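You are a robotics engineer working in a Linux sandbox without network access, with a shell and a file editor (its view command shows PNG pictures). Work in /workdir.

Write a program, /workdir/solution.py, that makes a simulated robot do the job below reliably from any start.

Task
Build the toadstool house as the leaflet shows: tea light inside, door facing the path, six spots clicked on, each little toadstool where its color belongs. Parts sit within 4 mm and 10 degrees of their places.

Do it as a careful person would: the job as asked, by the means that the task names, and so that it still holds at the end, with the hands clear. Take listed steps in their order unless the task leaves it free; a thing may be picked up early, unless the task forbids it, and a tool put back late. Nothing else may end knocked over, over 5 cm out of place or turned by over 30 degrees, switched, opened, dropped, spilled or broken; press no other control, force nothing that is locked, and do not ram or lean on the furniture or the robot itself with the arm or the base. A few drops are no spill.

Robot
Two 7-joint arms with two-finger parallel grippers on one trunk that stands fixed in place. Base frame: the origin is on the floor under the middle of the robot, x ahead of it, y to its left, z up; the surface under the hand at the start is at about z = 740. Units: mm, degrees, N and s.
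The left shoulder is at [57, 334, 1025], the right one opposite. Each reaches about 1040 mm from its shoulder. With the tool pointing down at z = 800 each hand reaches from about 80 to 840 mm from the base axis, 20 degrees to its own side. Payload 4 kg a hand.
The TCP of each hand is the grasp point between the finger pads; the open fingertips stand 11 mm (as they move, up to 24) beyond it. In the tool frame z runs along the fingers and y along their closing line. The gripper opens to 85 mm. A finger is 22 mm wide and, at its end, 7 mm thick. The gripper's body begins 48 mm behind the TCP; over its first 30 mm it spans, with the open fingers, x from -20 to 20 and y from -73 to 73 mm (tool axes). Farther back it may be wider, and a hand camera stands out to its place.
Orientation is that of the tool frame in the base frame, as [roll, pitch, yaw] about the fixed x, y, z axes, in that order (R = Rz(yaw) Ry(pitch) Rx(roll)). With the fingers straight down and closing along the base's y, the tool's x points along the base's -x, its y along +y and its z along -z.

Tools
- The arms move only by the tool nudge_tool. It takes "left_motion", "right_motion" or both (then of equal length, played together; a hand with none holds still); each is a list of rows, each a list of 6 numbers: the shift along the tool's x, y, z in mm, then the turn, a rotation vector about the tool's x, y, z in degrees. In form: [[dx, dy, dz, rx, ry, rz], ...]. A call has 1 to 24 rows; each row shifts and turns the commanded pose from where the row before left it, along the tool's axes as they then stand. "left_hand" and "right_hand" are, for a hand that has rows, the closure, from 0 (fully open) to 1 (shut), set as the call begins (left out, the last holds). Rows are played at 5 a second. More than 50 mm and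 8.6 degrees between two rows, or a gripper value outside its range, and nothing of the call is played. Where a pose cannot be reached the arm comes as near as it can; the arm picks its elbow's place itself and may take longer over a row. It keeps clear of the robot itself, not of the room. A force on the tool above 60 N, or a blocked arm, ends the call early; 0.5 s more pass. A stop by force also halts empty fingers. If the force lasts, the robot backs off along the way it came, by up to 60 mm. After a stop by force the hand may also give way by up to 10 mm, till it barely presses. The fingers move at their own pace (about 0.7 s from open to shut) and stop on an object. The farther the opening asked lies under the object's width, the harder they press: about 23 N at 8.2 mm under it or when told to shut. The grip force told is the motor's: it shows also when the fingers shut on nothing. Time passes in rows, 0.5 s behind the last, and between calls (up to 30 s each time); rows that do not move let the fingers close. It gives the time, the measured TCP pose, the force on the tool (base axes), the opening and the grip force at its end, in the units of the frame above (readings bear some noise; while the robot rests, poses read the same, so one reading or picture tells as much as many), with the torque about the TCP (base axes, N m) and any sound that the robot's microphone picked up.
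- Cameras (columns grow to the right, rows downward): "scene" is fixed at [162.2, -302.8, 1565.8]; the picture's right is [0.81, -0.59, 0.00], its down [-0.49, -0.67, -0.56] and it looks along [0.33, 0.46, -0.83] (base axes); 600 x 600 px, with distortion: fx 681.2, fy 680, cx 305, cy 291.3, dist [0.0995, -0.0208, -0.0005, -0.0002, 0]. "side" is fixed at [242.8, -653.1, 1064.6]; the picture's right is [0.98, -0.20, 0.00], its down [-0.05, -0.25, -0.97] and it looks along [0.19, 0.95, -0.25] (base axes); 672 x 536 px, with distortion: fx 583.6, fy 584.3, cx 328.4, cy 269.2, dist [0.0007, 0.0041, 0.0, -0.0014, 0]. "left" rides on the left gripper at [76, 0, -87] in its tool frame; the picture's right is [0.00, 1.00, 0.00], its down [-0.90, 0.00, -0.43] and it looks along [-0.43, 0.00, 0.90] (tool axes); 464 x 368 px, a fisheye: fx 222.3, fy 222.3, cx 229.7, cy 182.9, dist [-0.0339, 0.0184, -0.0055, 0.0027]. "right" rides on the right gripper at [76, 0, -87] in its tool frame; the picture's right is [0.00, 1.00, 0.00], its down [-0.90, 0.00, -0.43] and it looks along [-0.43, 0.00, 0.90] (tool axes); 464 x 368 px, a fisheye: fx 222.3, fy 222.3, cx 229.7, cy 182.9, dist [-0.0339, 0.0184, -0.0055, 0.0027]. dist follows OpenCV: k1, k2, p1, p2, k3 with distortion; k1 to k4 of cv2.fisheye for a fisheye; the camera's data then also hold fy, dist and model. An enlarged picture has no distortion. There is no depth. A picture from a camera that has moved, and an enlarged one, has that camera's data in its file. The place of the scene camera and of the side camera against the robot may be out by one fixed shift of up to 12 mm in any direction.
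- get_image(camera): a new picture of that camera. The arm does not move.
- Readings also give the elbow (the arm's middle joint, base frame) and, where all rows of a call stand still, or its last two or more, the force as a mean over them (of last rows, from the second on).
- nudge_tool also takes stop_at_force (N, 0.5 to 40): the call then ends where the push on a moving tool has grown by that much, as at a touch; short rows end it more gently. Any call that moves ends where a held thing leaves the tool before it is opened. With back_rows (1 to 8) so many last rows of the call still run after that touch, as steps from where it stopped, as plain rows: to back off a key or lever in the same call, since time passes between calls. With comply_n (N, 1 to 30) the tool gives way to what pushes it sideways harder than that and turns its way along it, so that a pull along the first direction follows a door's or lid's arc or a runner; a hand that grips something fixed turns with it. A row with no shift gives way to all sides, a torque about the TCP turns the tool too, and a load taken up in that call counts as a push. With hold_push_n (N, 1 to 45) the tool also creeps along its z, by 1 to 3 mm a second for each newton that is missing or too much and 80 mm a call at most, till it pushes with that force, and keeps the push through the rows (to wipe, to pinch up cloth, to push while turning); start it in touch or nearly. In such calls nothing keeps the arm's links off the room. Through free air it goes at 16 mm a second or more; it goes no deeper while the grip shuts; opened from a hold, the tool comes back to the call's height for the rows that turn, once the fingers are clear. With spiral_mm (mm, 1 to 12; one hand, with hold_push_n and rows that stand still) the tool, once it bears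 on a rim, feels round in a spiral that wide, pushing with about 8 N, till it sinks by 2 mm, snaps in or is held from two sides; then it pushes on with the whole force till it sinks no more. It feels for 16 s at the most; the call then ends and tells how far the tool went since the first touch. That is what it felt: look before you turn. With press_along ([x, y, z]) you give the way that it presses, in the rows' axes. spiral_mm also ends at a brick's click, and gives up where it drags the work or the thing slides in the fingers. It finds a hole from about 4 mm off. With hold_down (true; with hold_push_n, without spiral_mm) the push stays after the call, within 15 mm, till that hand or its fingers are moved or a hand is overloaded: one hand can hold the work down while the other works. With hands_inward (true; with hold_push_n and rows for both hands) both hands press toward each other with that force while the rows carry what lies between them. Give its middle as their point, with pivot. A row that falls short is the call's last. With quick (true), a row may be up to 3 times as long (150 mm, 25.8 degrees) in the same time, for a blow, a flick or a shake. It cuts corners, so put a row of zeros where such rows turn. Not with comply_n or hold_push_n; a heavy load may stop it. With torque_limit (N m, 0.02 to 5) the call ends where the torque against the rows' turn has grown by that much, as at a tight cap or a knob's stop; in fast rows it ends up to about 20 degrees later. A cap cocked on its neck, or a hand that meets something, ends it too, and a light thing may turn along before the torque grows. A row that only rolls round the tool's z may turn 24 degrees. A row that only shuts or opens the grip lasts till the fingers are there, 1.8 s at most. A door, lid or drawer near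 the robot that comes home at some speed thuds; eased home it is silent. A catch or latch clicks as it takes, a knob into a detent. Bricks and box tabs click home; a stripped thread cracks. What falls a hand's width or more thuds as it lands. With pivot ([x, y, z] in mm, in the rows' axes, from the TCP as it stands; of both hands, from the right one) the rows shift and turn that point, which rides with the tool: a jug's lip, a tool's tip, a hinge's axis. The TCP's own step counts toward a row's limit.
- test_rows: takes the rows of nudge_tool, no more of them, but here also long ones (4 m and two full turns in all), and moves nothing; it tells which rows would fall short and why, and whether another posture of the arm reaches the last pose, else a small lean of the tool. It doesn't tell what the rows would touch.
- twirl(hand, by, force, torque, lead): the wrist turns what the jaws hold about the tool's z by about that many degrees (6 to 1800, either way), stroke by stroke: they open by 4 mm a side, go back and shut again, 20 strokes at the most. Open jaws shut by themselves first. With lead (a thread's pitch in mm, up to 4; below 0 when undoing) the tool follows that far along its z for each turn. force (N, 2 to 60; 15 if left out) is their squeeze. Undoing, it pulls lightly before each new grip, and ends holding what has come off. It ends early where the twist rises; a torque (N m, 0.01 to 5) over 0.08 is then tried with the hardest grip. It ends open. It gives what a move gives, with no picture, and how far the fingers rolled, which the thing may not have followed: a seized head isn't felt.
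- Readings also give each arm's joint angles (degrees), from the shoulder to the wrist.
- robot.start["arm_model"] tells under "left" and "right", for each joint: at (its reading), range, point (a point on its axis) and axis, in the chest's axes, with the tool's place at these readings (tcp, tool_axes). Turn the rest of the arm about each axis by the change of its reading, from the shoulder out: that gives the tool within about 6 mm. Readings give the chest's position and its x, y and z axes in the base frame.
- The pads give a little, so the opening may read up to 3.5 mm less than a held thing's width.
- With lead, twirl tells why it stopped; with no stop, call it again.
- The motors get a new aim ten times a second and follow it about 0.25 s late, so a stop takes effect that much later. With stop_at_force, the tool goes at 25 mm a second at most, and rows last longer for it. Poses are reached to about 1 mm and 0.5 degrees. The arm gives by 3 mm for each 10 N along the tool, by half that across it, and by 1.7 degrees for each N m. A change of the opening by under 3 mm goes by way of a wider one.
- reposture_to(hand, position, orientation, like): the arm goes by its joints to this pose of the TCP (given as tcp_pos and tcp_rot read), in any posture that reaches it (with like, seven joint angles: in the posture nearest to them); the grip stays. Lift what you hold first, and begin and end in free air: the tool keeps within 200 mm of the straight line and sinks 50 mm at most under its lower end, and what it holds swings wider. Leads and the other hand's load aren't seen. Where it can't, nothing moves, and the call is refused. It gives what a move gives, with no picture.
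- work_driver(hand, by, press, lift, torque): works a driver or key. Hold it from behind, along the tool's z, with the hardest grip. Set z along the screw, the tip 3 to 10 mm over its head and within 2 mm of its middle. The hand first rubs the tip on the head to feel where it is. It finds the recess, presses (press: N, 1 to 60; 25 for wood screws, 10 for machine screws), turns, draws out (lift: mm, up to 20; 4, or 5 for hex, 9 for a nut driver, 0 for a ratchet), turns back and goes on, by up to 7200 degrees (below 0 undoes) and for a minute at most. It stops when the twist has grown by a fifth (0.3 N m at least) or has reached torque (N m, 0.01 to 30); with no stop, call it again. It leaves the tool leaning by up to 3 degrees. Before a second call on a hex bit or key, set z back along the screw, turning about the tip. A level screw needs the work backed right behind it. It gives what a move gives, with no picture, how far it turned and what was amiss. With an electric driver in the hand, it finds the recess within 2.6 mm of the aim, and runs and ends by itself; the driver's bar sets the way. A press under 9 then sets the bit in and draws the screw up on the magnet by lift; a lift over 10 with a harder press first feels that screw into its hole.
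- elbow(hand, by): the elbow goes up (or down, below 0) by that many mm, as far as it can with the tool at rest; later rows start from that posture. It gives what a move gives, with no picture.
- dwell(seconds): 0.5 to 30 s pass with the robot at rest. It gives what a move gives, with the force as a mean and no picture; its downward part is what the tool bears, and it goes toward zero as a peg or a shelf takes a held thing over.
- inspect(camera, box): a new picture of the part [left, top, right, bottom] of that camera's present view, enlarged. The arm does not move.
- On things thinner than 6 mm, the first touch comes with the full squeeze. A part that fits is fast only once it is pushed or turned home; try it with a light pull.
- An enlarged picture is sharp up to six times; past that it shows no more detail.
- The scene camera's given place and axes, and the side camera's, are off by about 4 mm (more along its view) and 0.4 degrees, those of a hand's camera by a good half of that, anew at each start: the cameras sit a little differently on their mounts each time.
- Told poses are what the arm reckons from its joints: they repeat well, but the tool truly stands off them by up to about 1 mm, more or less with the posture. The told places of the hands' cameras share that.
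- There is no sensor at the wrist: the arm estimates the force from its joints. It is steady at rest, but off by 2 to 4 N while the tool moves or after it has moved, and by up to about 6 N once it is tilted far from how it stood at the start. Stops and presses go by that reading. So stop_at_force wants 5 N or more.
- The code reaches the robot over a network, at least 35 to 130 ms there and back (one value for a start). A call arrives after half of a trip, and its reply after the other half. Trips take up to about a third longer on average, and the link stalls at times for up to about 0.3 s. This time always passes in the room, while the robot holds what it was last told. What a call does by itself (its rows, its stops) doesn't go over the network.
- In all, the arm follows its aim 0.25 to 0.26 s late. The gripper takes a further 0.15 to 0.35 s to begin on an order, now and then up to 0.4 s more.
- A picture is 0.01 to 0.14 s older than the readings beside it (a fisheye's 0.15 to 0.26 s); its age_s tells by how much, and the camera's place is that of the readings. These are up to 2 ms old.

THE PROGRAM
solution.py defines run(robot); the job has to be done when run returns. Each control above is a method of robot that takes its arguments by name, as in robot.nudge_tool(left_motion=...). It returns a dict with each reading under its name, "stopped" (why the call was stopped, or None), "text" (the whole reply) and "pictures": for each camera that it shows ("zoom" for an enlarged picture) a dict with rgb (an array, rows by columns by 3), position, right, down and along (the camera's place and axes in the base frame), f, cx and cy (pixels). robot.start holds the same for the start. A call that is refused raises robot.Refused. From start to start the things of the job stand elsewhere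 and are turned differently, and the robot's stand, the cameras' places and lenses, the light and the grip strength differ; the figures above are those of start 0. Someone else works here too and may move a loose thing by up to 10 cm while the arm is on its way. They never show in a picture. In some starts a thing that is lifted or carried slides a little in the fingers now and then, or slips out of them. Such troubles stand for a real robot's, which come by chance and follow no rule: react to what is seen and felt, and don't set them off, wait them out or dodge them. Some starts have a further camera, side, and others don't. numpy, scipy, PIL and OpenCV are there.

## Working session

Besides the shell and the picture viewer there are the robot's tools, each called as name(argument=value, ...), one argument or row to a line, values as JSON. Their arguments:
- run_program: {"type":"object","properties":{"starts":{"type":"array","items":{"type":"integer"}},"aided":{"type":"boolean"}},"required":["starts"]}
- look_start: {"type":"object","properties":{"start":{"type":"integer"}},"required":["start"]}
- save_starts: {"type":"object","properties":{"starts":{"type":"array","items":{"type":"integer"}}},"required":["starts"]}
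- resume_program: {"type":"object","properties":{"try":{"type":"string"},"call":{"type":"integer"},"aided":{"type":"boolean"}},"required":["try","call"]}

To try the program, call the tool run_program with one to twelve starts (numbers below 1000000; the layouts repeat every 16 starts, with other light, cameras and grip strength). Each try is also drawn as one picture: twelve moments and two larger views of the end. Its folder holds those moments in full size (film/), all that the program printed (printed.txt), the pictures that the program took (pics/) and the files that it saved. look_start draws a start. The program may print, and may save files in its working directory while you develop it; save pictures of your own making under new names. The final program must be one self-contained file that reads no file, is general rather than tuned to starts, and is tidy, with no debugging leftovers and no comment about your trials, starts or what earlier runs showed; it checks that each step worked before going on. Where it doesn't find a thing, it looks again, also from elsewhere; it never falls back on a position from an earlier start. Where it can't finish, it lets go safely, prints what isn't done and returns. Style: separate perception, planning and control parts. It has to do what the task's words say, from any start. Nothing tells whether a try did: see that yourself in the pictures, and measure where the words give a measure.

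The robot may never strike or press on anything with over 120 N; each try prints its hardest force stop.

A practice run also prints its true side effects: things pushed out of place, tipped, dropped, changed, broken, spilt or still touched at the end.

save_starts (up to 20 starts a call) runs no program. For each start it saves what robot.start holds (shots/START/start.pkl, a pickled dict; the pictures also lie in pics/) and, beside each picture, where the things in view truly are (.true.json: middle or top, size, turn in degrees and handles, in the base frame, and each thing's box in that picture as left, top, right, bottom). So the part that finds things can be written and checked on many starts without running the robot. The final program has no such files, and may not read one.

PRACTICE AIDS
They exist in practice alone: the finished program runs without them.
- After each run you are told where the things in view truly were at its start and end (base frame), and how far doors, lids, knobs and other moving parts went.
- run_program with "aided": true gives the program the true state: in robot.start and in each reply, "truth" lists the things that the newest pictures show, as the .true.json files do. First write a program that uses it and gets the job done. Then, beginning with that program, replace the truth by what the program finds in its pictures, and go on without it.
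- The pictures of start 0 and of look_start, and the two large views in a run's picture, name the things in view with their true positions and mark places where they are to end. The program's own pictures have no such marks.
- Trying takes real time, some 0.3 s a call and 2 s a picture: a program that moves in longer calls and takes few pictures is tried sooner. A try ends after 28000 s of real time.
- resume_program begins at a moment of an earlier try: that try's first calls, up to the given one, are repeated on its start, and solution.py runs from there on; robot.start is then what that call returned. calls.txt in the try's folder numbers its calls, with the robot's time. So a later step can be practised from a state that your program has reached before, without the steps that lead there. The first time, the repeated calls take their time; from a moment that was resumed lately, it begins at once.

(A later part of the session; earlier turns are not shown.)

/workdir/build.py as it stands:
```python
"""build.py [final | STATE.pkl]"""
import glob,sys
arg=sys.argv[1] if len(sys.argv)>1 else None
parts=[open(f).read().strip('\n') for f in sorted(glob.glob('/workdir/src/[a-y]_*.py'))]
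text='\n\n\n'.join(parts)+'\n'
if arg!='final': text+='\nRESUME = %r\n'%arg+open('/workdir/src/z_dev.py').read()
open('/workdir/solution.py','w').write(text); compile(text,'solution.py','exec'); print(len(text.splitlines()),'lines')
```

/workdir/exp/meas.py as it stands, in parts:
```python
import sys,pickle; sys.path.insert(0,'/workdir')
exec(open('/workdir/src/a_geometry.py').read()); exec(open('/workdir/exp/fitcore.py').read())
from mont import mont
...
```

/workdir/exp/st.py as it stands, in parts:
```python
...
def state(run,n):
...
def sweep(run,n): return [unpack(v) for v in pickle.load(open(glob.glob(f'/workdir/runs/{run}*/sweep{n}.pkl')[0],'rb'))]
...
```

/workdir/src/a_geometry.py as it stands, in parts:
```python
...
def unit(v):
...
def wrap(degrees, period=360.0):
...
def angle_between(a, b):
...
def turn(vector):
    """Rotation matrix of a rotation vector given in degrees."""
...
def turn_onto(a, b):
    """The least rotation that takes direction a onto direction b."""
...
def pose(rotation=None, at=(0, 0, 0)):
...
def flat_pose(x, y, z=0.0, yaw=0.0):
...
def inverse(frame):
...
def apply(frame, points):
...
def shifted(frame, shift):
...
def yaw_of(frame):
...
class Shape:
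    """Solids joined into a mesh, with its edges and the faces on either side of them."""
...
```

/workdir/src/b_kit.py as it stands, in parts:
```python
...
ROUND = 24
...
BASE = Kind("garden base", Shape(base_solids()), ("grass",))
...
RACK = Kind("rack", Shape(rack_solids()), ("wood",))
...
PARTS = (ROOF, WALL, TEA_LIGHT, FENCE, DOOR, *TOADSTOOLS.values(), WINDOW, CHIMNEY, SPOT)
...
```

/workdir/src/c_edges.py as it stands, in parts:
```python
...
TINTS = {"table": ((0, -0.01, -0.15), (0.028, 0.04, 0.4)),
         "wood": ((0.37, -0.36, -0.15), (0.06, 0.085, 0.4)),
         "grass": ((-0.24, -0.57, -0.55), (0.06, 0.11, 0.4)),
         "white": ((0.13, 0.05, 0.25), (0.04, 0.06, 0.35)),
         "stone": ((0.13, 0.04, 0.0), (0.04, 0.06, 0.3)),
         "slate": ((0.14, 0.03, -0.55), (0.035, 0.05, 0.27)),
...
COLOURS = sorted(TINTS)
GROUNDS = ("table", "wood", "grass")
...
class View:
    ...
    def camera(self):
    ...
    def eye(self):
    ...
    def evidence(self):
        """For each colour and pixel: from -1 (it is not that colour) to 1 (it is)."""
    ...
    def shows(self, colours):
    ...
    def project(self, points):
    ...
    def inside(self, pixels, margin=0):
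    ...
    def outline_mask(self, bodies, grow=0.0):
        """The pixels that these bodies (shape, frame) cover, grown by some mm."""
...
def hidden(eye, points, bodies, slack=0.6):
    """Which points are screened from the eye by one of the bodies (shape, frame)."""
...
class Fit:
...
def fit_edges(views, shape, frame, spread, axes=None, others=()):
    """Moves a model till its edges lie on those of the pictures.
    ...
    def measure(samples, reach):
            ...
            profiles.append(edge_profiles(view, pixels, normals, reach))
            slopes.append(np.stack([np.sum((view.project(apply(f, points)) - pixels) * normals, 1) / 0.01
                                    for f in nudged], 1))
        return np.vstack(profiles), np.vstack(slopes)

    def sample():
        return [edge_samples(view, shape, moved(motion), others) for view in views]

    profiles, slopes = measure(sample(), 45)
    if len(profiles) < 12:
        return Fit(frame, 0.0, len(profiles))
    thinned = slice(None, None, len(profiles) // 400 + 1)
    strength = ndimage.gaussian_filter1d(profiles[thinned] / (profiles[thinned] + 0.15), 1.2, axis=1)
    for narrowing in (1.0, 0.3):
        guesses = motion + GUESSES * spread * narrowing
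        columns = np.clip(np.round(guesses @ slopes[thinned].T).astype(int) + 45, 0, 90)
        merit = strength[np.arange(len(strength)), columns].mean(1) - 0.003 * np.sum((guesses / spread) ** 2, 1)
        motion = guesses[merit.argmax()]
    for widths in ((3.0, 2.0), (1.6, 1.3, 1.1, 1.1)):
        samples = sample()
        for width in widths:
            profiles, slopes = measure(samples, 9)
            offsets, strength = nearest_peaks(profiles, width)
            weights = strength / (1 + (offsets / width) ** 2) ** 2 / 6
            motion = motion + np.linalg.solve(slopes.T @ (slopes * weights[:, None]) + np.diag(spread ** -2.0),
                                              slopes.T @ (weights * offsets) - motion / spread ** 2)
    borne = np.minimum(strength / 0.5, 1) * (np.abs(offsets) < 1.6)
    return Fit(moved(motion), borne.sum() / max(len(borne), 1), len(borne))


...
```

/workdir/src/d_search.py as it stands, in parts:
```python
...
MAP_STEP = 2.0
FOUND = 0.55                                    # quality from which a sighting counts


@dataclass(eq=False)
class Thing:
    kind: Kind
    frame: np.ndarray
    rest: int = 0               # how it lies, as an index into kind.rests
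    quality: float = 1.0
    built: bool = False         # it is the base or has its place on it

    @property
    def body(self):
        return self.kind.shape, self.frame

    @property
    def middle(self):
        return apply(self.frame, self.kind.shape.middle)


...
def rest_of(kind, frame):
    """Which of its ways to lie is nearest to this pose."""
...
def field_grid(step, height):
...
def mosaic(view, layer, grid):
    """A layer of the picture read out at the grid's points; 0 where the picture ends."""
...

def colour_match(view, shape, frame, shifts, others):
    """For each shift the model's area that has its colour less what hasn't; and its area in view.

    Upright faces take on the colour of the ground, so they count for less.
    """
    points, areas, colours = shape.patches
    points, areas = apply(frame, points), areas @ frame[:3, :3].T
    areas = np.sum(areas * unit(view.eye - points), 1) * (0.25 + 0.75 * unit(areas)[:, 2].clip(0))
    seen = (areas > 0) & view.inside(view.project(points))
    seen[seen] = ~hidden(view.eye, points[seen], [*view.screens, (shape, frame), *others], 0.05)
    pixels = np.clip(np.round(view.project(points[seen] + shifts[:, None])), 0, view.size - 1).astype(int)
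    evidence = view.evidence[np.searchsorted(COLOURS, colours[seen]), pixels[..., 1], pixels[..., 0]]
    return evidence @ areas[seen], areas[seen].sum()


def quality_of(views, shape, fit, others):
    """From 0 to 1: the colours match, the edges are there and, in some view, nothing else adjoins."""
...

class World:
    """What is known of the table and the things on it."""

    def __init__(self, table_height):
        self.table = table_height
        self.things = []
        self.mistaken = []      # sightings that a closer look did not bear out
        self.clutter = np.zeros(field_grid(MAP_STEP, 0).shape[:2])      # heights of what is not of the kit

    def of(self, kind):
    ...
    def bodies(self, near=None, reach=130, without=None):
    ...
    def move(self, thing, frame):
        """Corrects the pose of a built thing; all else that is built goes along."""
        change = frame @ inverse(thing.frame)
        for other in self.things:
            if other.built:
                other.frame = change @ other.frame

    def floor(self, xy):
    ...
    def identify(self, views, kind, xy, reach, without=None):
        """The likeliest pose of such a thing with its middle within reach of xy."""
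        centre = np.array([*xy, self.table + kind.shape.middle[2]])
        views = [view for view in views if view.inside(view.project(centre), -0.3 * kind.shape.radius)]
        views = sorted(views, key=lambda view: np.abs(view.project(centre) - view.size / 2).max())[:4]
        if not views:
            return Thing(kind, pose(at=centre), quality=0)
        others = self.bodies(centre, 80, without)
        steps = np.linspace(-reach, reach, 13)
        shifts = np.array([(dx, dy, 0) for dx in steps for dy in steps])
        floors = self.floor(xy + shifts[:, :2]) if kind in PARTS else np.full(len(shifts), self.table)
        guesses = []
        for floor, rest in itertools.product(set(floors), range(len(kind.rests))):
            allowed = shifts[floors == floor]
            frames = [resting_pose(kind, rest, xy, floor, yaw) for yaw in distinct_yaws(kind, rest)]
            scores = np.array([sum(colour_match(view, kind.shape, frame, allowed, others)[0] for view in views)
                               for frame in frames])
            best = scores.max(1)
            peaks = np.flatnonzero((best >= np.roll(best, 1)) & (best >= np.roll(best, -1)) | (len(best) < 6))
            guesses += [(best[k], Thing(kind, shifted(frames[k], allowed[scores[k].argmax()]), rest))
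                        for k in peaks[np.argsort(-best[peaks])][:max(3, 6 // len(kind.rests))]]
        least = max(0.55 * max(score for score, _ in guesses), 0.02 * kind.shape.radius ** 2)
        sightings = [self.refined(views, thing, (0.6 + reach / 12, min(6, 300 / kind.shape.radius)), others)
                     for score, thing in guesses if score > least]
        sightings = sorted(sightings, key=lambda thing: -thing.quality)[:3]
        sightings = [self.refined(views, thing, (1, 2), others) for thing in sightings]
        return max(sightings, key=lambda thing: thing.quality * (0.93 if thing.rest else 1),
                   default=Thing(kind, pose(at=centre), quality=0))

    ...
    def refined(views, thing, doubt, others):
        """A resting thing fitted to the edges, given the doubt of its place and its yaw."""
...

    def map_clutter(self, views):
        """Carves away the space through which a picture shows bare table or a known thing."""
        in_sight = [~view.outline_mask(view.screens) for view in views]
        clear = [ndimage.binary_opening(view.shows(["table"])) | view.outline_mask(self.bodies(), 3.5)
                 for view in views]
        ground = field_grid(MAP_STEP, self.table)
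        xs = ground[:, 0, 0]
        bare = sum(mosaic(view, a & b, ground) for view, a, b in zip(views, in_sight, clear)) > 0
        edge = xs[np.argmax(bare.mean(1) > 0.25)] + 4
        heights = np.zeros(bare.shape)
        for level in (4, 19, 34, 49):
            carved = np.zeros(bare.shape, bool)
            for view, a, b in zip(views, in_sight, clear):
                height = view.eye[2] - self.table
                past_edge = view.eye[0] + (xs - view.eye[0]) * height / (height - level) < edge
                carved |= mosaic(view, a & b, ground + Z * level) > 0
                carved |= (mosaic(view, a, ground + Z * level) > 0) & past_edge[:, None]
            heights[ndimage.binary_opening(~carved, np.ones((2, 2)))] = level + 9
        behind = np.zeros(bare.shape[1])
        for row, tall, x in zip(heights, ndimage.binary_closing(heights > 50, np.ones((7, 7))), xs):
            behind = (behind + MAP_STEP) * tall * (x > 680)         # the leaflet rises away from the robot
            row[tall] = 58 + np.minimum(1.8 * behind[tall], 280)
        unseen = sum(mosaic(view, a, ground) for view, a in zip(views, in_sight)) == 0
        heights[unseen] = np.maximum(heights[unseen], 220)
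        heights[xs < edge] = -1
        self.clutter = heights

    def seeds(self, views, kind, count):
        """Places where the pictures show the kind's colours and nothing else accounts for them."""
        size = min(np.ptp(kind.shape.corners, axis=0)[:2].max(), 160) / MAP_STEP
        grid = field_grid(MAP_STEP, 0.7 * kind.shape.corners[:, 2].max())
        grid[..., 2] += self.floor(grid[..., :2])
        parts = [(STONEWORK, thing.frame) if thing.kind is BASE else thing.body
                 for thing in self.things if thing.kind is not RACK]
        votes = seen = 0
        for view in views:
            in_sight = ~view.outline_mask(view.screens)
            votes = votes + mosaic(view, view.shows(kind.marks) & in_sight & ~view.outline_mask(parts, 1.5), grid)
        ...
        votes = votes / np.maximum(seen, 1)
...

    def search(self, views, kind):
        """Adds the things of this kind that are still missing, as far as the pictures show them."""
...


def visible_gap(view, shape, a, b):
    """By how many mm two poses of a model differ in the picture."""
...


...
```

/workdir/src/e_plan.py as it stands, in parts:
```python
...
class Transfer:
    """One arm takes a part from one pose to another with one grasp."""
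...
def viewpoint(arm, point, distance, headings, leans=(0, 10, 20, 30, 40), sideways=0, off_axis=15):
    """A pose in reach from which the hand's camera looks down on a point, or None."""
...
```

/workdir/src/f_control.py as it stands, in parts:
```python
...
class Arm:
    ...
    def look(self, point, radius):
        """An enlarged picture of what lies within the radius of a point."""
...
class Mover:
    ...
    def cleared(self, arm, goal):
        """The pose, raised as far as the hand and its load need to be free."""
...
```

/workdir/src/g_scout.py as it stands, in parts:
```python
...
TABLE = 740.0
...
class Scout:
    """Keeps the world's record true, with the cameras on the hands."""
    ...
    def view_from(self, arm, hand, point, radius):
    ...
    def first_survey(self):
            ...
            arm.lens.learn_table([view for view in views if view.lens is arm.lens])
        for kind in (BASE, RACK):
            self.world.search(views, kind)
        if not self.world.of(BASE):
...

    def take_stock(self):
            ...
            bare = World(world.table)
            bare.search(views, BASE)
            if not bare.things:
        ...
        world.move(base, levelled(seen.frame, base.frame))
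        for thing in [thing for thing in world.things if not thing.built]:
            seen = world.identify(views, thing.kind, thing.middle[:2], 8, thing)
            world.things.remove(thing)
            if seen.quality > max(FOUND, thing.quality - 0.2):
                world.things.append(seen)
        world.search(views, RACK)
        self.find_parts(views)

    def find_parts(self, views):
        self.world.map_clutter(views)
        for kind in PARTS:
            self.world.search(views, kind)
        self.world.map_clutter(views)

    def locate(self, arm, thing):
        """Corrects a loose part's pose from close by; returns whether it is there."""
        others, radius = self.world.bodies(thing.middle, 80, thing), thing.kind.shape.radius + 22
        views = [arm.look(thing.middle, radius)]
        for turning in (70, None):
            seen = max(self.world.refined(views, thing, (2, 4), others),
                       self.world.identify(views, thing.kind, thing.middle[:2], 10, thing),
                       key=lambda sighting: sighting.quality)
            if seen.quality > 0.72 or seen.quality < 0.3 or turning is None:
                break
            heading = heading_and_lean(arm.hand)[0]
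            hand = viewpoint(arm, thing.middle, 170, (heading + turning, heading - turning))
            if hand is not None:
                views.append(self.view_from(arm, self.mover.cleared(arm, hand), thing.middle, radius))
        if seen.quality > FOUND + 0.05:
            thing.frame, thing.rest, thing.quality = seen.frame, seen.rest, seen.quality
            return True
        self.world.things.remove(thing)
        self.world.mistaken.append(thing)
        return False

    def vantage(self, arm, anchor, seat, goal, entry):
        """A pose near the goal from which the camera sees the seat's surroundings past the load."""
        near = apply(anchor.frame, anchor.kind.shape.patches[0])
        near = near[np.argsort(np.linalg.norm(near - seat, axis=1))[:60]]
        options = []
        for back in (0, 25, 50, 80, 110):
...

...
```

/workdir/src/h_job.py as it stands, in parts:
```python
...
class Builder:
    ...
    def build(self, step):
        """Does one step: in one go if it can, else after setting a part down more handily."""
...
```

View /tmp/o.png

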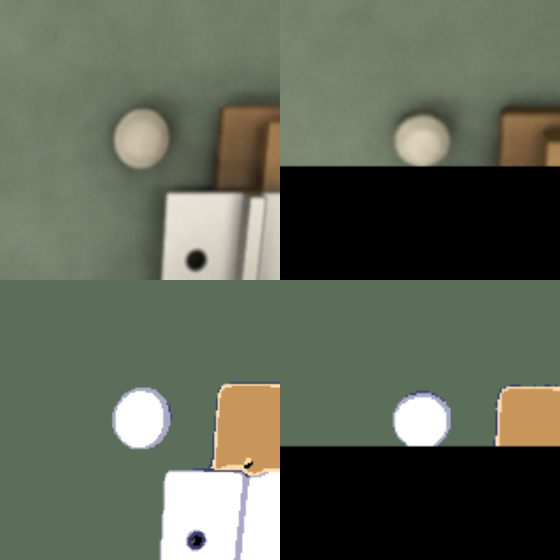

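```bash
cd /workdir
python3 - <<'EOF'
def sub(f,a,b):
    s=open(f).read(); assert s.count(a)==1,(f,a,s.count(a)); open(f,'w').write(s.replace(a,b))
def between(f,a,b,new):
    s=open(f).read(); i=s.index(a); j=s.index(b,i) if b else len(s); open(f,'w').write(s[:i]+new+s[j:])
a='src/a_geometry.py'
sub(a,'''@dataclass
class Solid:''','''def directions(count):
    """Unit vectors spread evenly over the sphere."""
    z = np.linspace(1, -1, count)
    around = np.arange(count) * np.pi * (3 - np.sqrt(5))
    return np.c_[np.sqrt(1 - z ** 2) * np.cos(around), np.sqrt(1 - z ** 2) * np.sin(around), z]


@dataclass
class Solid:''')

d='src/d_search.py'
sub(d,'''FOUND = 0.55                                    # quality from which a sighting counts
''','''LEVELS = (4, 12, 20, 28, 36, 44, 52)            # the heights at which clutter is looked for
FOUND, CERTAIN = 0.58, 0.7                      # qualities from which a sighting counts, and needs no closer look
''')
sub(d,'''    built: bool = False         # it is the base or has its place on it
''','''    built: bool = False         # it is the base or has its place on it
    examined: bool = False      # it has been seen from close by and from all sides
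''')
sub(d,'''class World:
''','''SIGHT_LINES = directions(150)


@functools.lru_cache(None)
def areas_in_sight(shape):
    """For each sight line and each patch of a model, the area that shows of it."""
    points, areas, _ = shape.patches
    return np.array([(areas @ line).clip(0) * ~hidden(shape.middle + 400 * line, points, [(shape, pose())], 0.05)
                     for line in SIGHT_LINES])


def fresh_evidence(view, colour, others):
    """A picture's evidence for a colour, less what known things of a like colour account for."""
    def alike(solid):
        return solid.colour not in GROUNDS and np.hypot(*np.subtract(TINTS[solid.colour][0], TINTS[colour][0])[:2]) < 0.3

    solids = [solid.moved(frame) for shape, frame in others for solid in shape.solids if alike(solid)]
    known = view.outline_mask([(Shape(solids), pose())], 0.7) if solids else False
    layer = view.evidence[COLOURS.index(colour)].astype(np.float32)
    return np.where(known, np.minimum(layer, 0), layer) * ~view.outline_mask(view.screens, 1)


def open_to_view(view, height, others):
    """The pixels in which no known thing screens what lies at that height."""
    pixels = np.stack(np.meshgrid(*[(np.arange(40) + 0.5) * side / 40 for side in view.size]), -1).reshape(-1, 2)
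    rays = np.c_[(pixels - view.centre) / view.f, np.ones(len(pixels))] @ view.camera[:3, :3].T
    free = ~hidden(view.eye, view.eye + rays * (height - view.eye[2]) / np.minimum(rays[:, 2:], -0.1), others)
    return cv2.resize(free.reshape(40, 40).astype(np.float32), tuple(map(int, view.size)))


def poses_by_colour(views, kind, middle, others, count):
    """The poses about a place, of any lean, in which a part best covers the pixels of its colours."""
    shape, rng = kind.shape, np.random.default_rng(0)
    points, _, colours = (column[::3] for column in shape.patches)
    palette, which = np.unique(colours, return_inverse=True)
    layers = [np.pad(np.array([fresh_evidence(view, colour, others) for colour in palette])
                     * open_to_view(view, middle[2] + 0.3 * shape.radius, others), ((0, 0), (1, 1), (1, 1)))
              for view in views]

    def scores(rotations, places):
        placed = (points - shape.middle) @ np.swapaxes(rotations, 1, 2) + places[:, None]
        total = 0
        for view, layer in zip(views, layers):
            areas = areas_in_sight(shape)[np.argmax(unit(view.eye - middle) @ rotations @ SIGHT_LINES.T, 1), ::3]
            pixels = np.clip(view.project(placed) + 1.5, 0, view.size + 1).astype(int)
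            total = total + np.sum(areas * layer[which, pixels[..., 1], pixels[..., 0]], 1)
        return total

    def improve(rotations, places, tries, mm, degrees):
        merits = scores(rotations, places)
        for _ in range(tries):
            turned = Rotation.from_rotvec(rng.normal(0, degrees, places.shape), degrees=True).as_matrix() @ rotations
            moved = places + rng.normal(0, mm, places.shape)
            new = scores(turned, moved)
            better = new > merits
            rotations[better], places[better], merits[better] = turned[better], moved[better], new[better]
        order = np.argsort(-merits)
        return rotations[order], places[order]

    spins = np.arange(0, 360 / kind.symmetry, 30)
    rotations = np.array([turn_onto(Z, up) @ turn(Z * spin) for up in directions(max(60, 400 // len(spins)))
                          for spin in spins])
    rotations, places = improve(rotations, np.tile(middle, (len(rotations), 1)), 20, 0.14 * shape.radius, 4)
    rotations, places = improve(rotations[:200], places[:200], 50, 0.05 * shape.radius, 6)
    rotations, places = improve(rotations[:120], places[:120], 50, 0.02 * shape.radius, 2.5)
    frames = []
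    for rotation, place in zip(rotations, places):
        frame = pose(rotation, place - rotation @ shape.middle)
        if len(frames) < count and all(turn_apart(kind, frame, other) > 18 for other in frames):
            frames.append(frame)
    return frames


def turn_apart(kind, a, b):
    """By how many degrees two poses of a part differ, as far as that makes a difference."""
    spin = 0 if kind.symmetry == ROUND else wrap(yaw_of(inverse(a) @ b), 360 / kind.symmetry)
    return np.hypot(angle_between(a[:3, 2], b[:3, 2]), spin)


class World:
''')
sub(d,'''        """Corrects the pose of a built thing; all else that is built goes along."""
        change = frame @ inverse(thing.frame)
        for other in self.things:
            if other.built:
                other.frame = change @ other.frame
''','''        """Corrects the pose of a built thing: what is on it goes along, and what is under it shifts too."""
        built = [other for other in self.things if other.built]
        shift, change = frame[:3, 3] - thing.frame[:3, 3], frame @ inverse(thing.frame)
        for k, other in enumerate(built):
            other.frame = change @ other.frame if k >= built.index(thing) else shifted(other.frame, shift)
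''')
between(d,'    def map_clutter','    def seeds','''    def recognise(self, views, kind, xy, reach, without=None):
        """The likeliest pose of such a part within reach of xy, however it lies and on whatever."""
        others, radius = self.bodies(xy, reach + 70, without), kind.shape.radius
        steps, heights = np.arange(-reach, reach + 1, 3.0), np.arange(3, 135, 3.0)
        grid = np.stack(np.meshgrid(xy[0] + steps, xy[1] + steps, self.table + heights, indexing="ij"), -1)
        votes = sum(mosaic(view, np.max([fresh_evidence(view, colour, others) for colour in kind.marks], 0) > 0,
                           grid.reshape(len(steps), -1, 3)) for view in views).reshape(grid.shape[:3])
        response = ndimage.gaussian_filter(votes ** 2, 0.13 * radius, mode="constant") * (1 - heights / 400)
        peaks = (response == ndimage.maximum_filter(response, int(radius / 2))) & (response > 0.25 * response.max() + 0.1)
        flat, free = [Thing(kind, flat_pose(*xy), quality=0)], []
        for middle in grid[peaks][np.argsort(-response[peaks])[:3]]:
            flat.append(self.identify(views, kind, middle[:2], 4 + 0.3 * radius, without))
            free += [self.freely_refined(views, kind, frame, (1.5, 5), others)
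                     for frame in poses_by_colour(views, kind, middle, others, 6)]
        for doubt, count in (((1.5, 5), 5), ((0.7, 2), 3)):
            free = [self.freely_refined(views, kind, thing.frame, doubt, others)
                    for thing in sorted(free, key=lambda thing: -thing.quality)[:count]]
        return max(flat + free, key=lambda thing: thing.quality + (0.03 if thing in flat else 0))

    @staticmethod
    def freely_refined(views, kind, frame, doubt, others):
        fit = fit_edges(views, kind.shape, frame, np.repeat(doubt, 3), pose(at=apply(frame, kind.shape.middle)), others)
        return Thing(kind, fit.frame, rest_of(kind, fit.frame), quality_of(views, kind.shape, fit, others))

    def carve(self, views, edge=-np.inf):
        """Lowers the clutter where a picture shows bare table, a known thing or the floor through it."""
        in_sight = [~view.outline_mask(view.screens) for view in views]
        clear = [seen & (ndimage.binary_opening(view.shows(["table"])) | view.outline_mask(self.bodies(), 3.5))
                 for view, seen in zip(views, in_sight)]
        ground = field_grid(MAP_STEP, self.table)
        heights = np.zeros(self.clutter.shape)
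        for level in LEVELS:
            carved = self.clutter < level
            for view, seen, bare in zip(views, in_sight, clear):
                above = view.eye[2] - self.table
                past_edge = view.eye[0] + (ground[..., 0] - view.eye[0]) * above / (above - level) < edge
                carved |= mosaic(view, bare, ground + Z * level) > 0
                carved |= (mosaic(view, seen, ground + Z * level) > 0) & past_edge
            heights[ndimage.binary_opening(~carved, np.ones((2, 2)))] = level + 6
        self.clutter = np.where(heights > LEVELS[-1], self.clutter, np.minimum(heights, self.clutter))

    def map_clutter(self, views):
        """Maps anew how high it may be wherever the pictures show neither bare table nor a known thing."""
        ground = field_grid(MAP_STEP, self.table)
        xs = ground[:, 0, 0]
        in_sight = [~view.outline_mask(view.screens) for view in views]
        bare = sum(mosaic(view, seen & ndimage.binary_opening(view.shows(GROUNDS[:1])), ground)
                   for view, seen in zip(views, in_sight)) > 0
        edge = xs[np.argmax(bare.mean(1) > 0.25)] + 4
        self.clutter = np.full(bare.shape, LEVELS[-1] + 6.0)
        self.carve(views, edge)
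        heights, behind = self.clutter, np.zeros(bare.shape[1])
        for row, tall, x in zip(heights, ndimage.binary_closing(heights > LEVELS[-1], np.ones((7, 7))), xs):
            behind = (behind + MAP_STEP) * tall * (x > 680)         # the leaflet rises away from the robot
            row[tall] = 58 + np.minimum(1.8 * behind[tall], 280)
        unseen = sum(mosaic(view, seen, ground) for view, seen in zip(views, in_sight)) == 0
        heights[unseen] = np.maximum(heights[unseen], 220)
        heights[xs < edge] = -1

''')
between(d,'    def search','def visible_gap','''    def search(self, views, kind, least):
        """Adds the missing things of this kind that the pictures show well enough.

        Returns the other places that may hold one, the likeliest first.
        """
        if not self.missing(kind):
            return []
        seeds = self.seeds(views, kind, 2 * self.missing(kind) + (10 if kind in PARTS else 2))
        sightings = [self.identify(views, kind, xy, 6 + 0.2 * kind.shape.radius) for xy in seeds]
        for thing in sorted(sightings, key=lambda thing: -thing.quality):
            if thing.quality > least and self.missing(kind) and self.is_new(thing):
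                self.things.append(thing)
        merits = [max(thing.quality, 0.3) - 0.04 * rank for rank, thing in enumerate(sightings)]
        return [sightings[k].middle[:2] for k in np.argsort(merits)[::-1] if self.is_new(sightings[k])]

    def missing(self, kind):
        return kind.count - len(self.of(kind))

    def is_new(self, thing):
        return all(np.linalg.norm(thing.middle - other.middle) > 12 for other in self.things if other.kind in PARTS)


''')
sub(d,'''        self.mistaken = []      # sightings that a closer look did not bear out
''','''        self.lost_at = None     # where a part last slipped out of the fingers
''')

g='src/g_scout.py'
sub(g,'''        for kind in (BASE, RACK):
            self.world.search(views, kind)''','''        for kind in (BASE, RACK):
            self.world.search(views, kind, FOUND)''')
sub(g,'bare.search(views, BASE)','bare.search(views, BASE, FOUND)')
between(g,'        for thing in [thing for thing in world.things if not thing.built]:','    def vantage','''        for thing in [thing for thing in world.things if not thing.built]:
            seen = world.refined(views_of(views, thing.middle), thing, (1, 2), world.bodies(thing.middle, 80, thing))
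            world.things.remove(thing)
            if seen.quality > (CERTAIN if thing.kind in PARTS else FOUND):
                world.things.append(seen)
        world.search(views, RACK, FOUND)
        self.find_parts(views)

    def find_parts(self, views):
        """Searches the pictures for the parts, then looks from close by wherever a missing one may be."""
        world = self.world
        world.map_clutter(views)
        places = {kind: world.search(views, kind, CERTAIN) for kind in PARTS}
        world.map_clutter(views)
        for kind in PARTS:
            tried = []
            for xy in [*places[kind][:2], *([] if world.lost_at is None else [world.lost_at]), *places[kind][2:8]]:
                if world.missing(kind) and all(np.linalg.norm(xy - other) > 25 for other in tried):
                    found = self.examine(kind, xy, 60 if xy is world.lost_at else 20 + 0.6 * kind.shape.radius)
                    tried += [] if found else [xy]
        world.map_clutter(views)

    def examine(self, kind, xy, reach):
        """Looks at a place from all sides and records such a part if one is there, however it lies."""
        world, point = self.world, np.array([*xy, TABLE + 20])
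        arm = min(self.mover.arms, key=lambda arm: np.linalg.norm(arm.shoulder[:2] - xy))
        outward = np.degrees(np.arctan2(*(point - arm.shoulder)[1::-1]))
        radius = reach + kind.shape.radius + 8
        hands = [viewpoint(arm, point, 150 + radius, outward + heading * np.array([1, 0.8]), off_axis=33)
                 for heading in (-130, -45, 45, 130)]
        views = [self.view_from(arm, self.mover.cleared(arm, hand), point, radius) for hand in hands if hand is not None]
        thing = world.recognise(views, kind, xy, reach) if views else None
        if thing is None or thing.quality < FOUND or not world.is_new(thing):
            return None
        thing.examined = True
        world.things.append(thing)
        world.carve(views)
        return thing

    def reexamine(self, thing):
        """Corrects a loose part's pose by looking from all sides; returns whether it is there."""
        self.world.things.remove(thing)
        seen = self.examine(thing.kind, thing.middle[:2], 20)
        if seen:
            vars(thing).update(vars(seen))
            self.world.things[self.world.things.index(seen)] = thing
        return seen is not None

    def locate(self, arm, thing):
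        """Corrects a loose part's pose from where the hand is, or else from all sides; returns whether it is there."""
        views, others = [arm.look(thing.middle, thing.kind.shape.radius + 22)], self.world.bodies(thing.middle, 80, thing)
        seen = self.world.refined(views, thing, (0.7, 1) if thing.examined else (2, 4), others)
        if not thing.examined:
            seen = max(seen, self.world.identify(views, thing.kind, thing.middle[:2], 10, thing),
                       key=lambda sighting: sighting.quality)
        if seen.quality > CERTAIN and (thing.examined or seen.rest == 0 or seen.quality > 0.88):
            thing.frame, thing.rest, thing.quality = seen.frame, seen.rest, seen.quality
            return True
        return thing.examined or self.reexamine(thing)

''')
sub(d,'''        views = [view for view in views if view.inside(view.project(centre), -0.3 * kind.shape.radius)]
        views = sorted(views, key=lambda view: np.abs(view.project(centre) - view.size / 2).max())[:4]
''','''        views = views_of(views, centre, 0.3 * kind.shape.radius)
''')
sub(d,'''def colour_match(''','''def views_of(views, point, margin=0.0):
    """The four views at most that have a point nearest to their middle."""
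    views = [view for view in views if view.inside(view.project(point), -margin)]
    return sorted(views, key=lambda view: np.abs(view.project(point) - view.size / 2).max())[:4]


def colour_match(''')
sub('src/c_edges.py','''    profiles, slopes = measure(sample(), 45)
    if len(profiles) < 12:
        return Fit(frame, 0.0, len(profiles))
''','''    samples = sample()
    if sum(len(points) for points, _ in samples) < 12:
        return Fit(frame, 0.0, 0)
    profiles, slopes = measure(samples, 45)
''')
EOF
```

```text
(no output)
```

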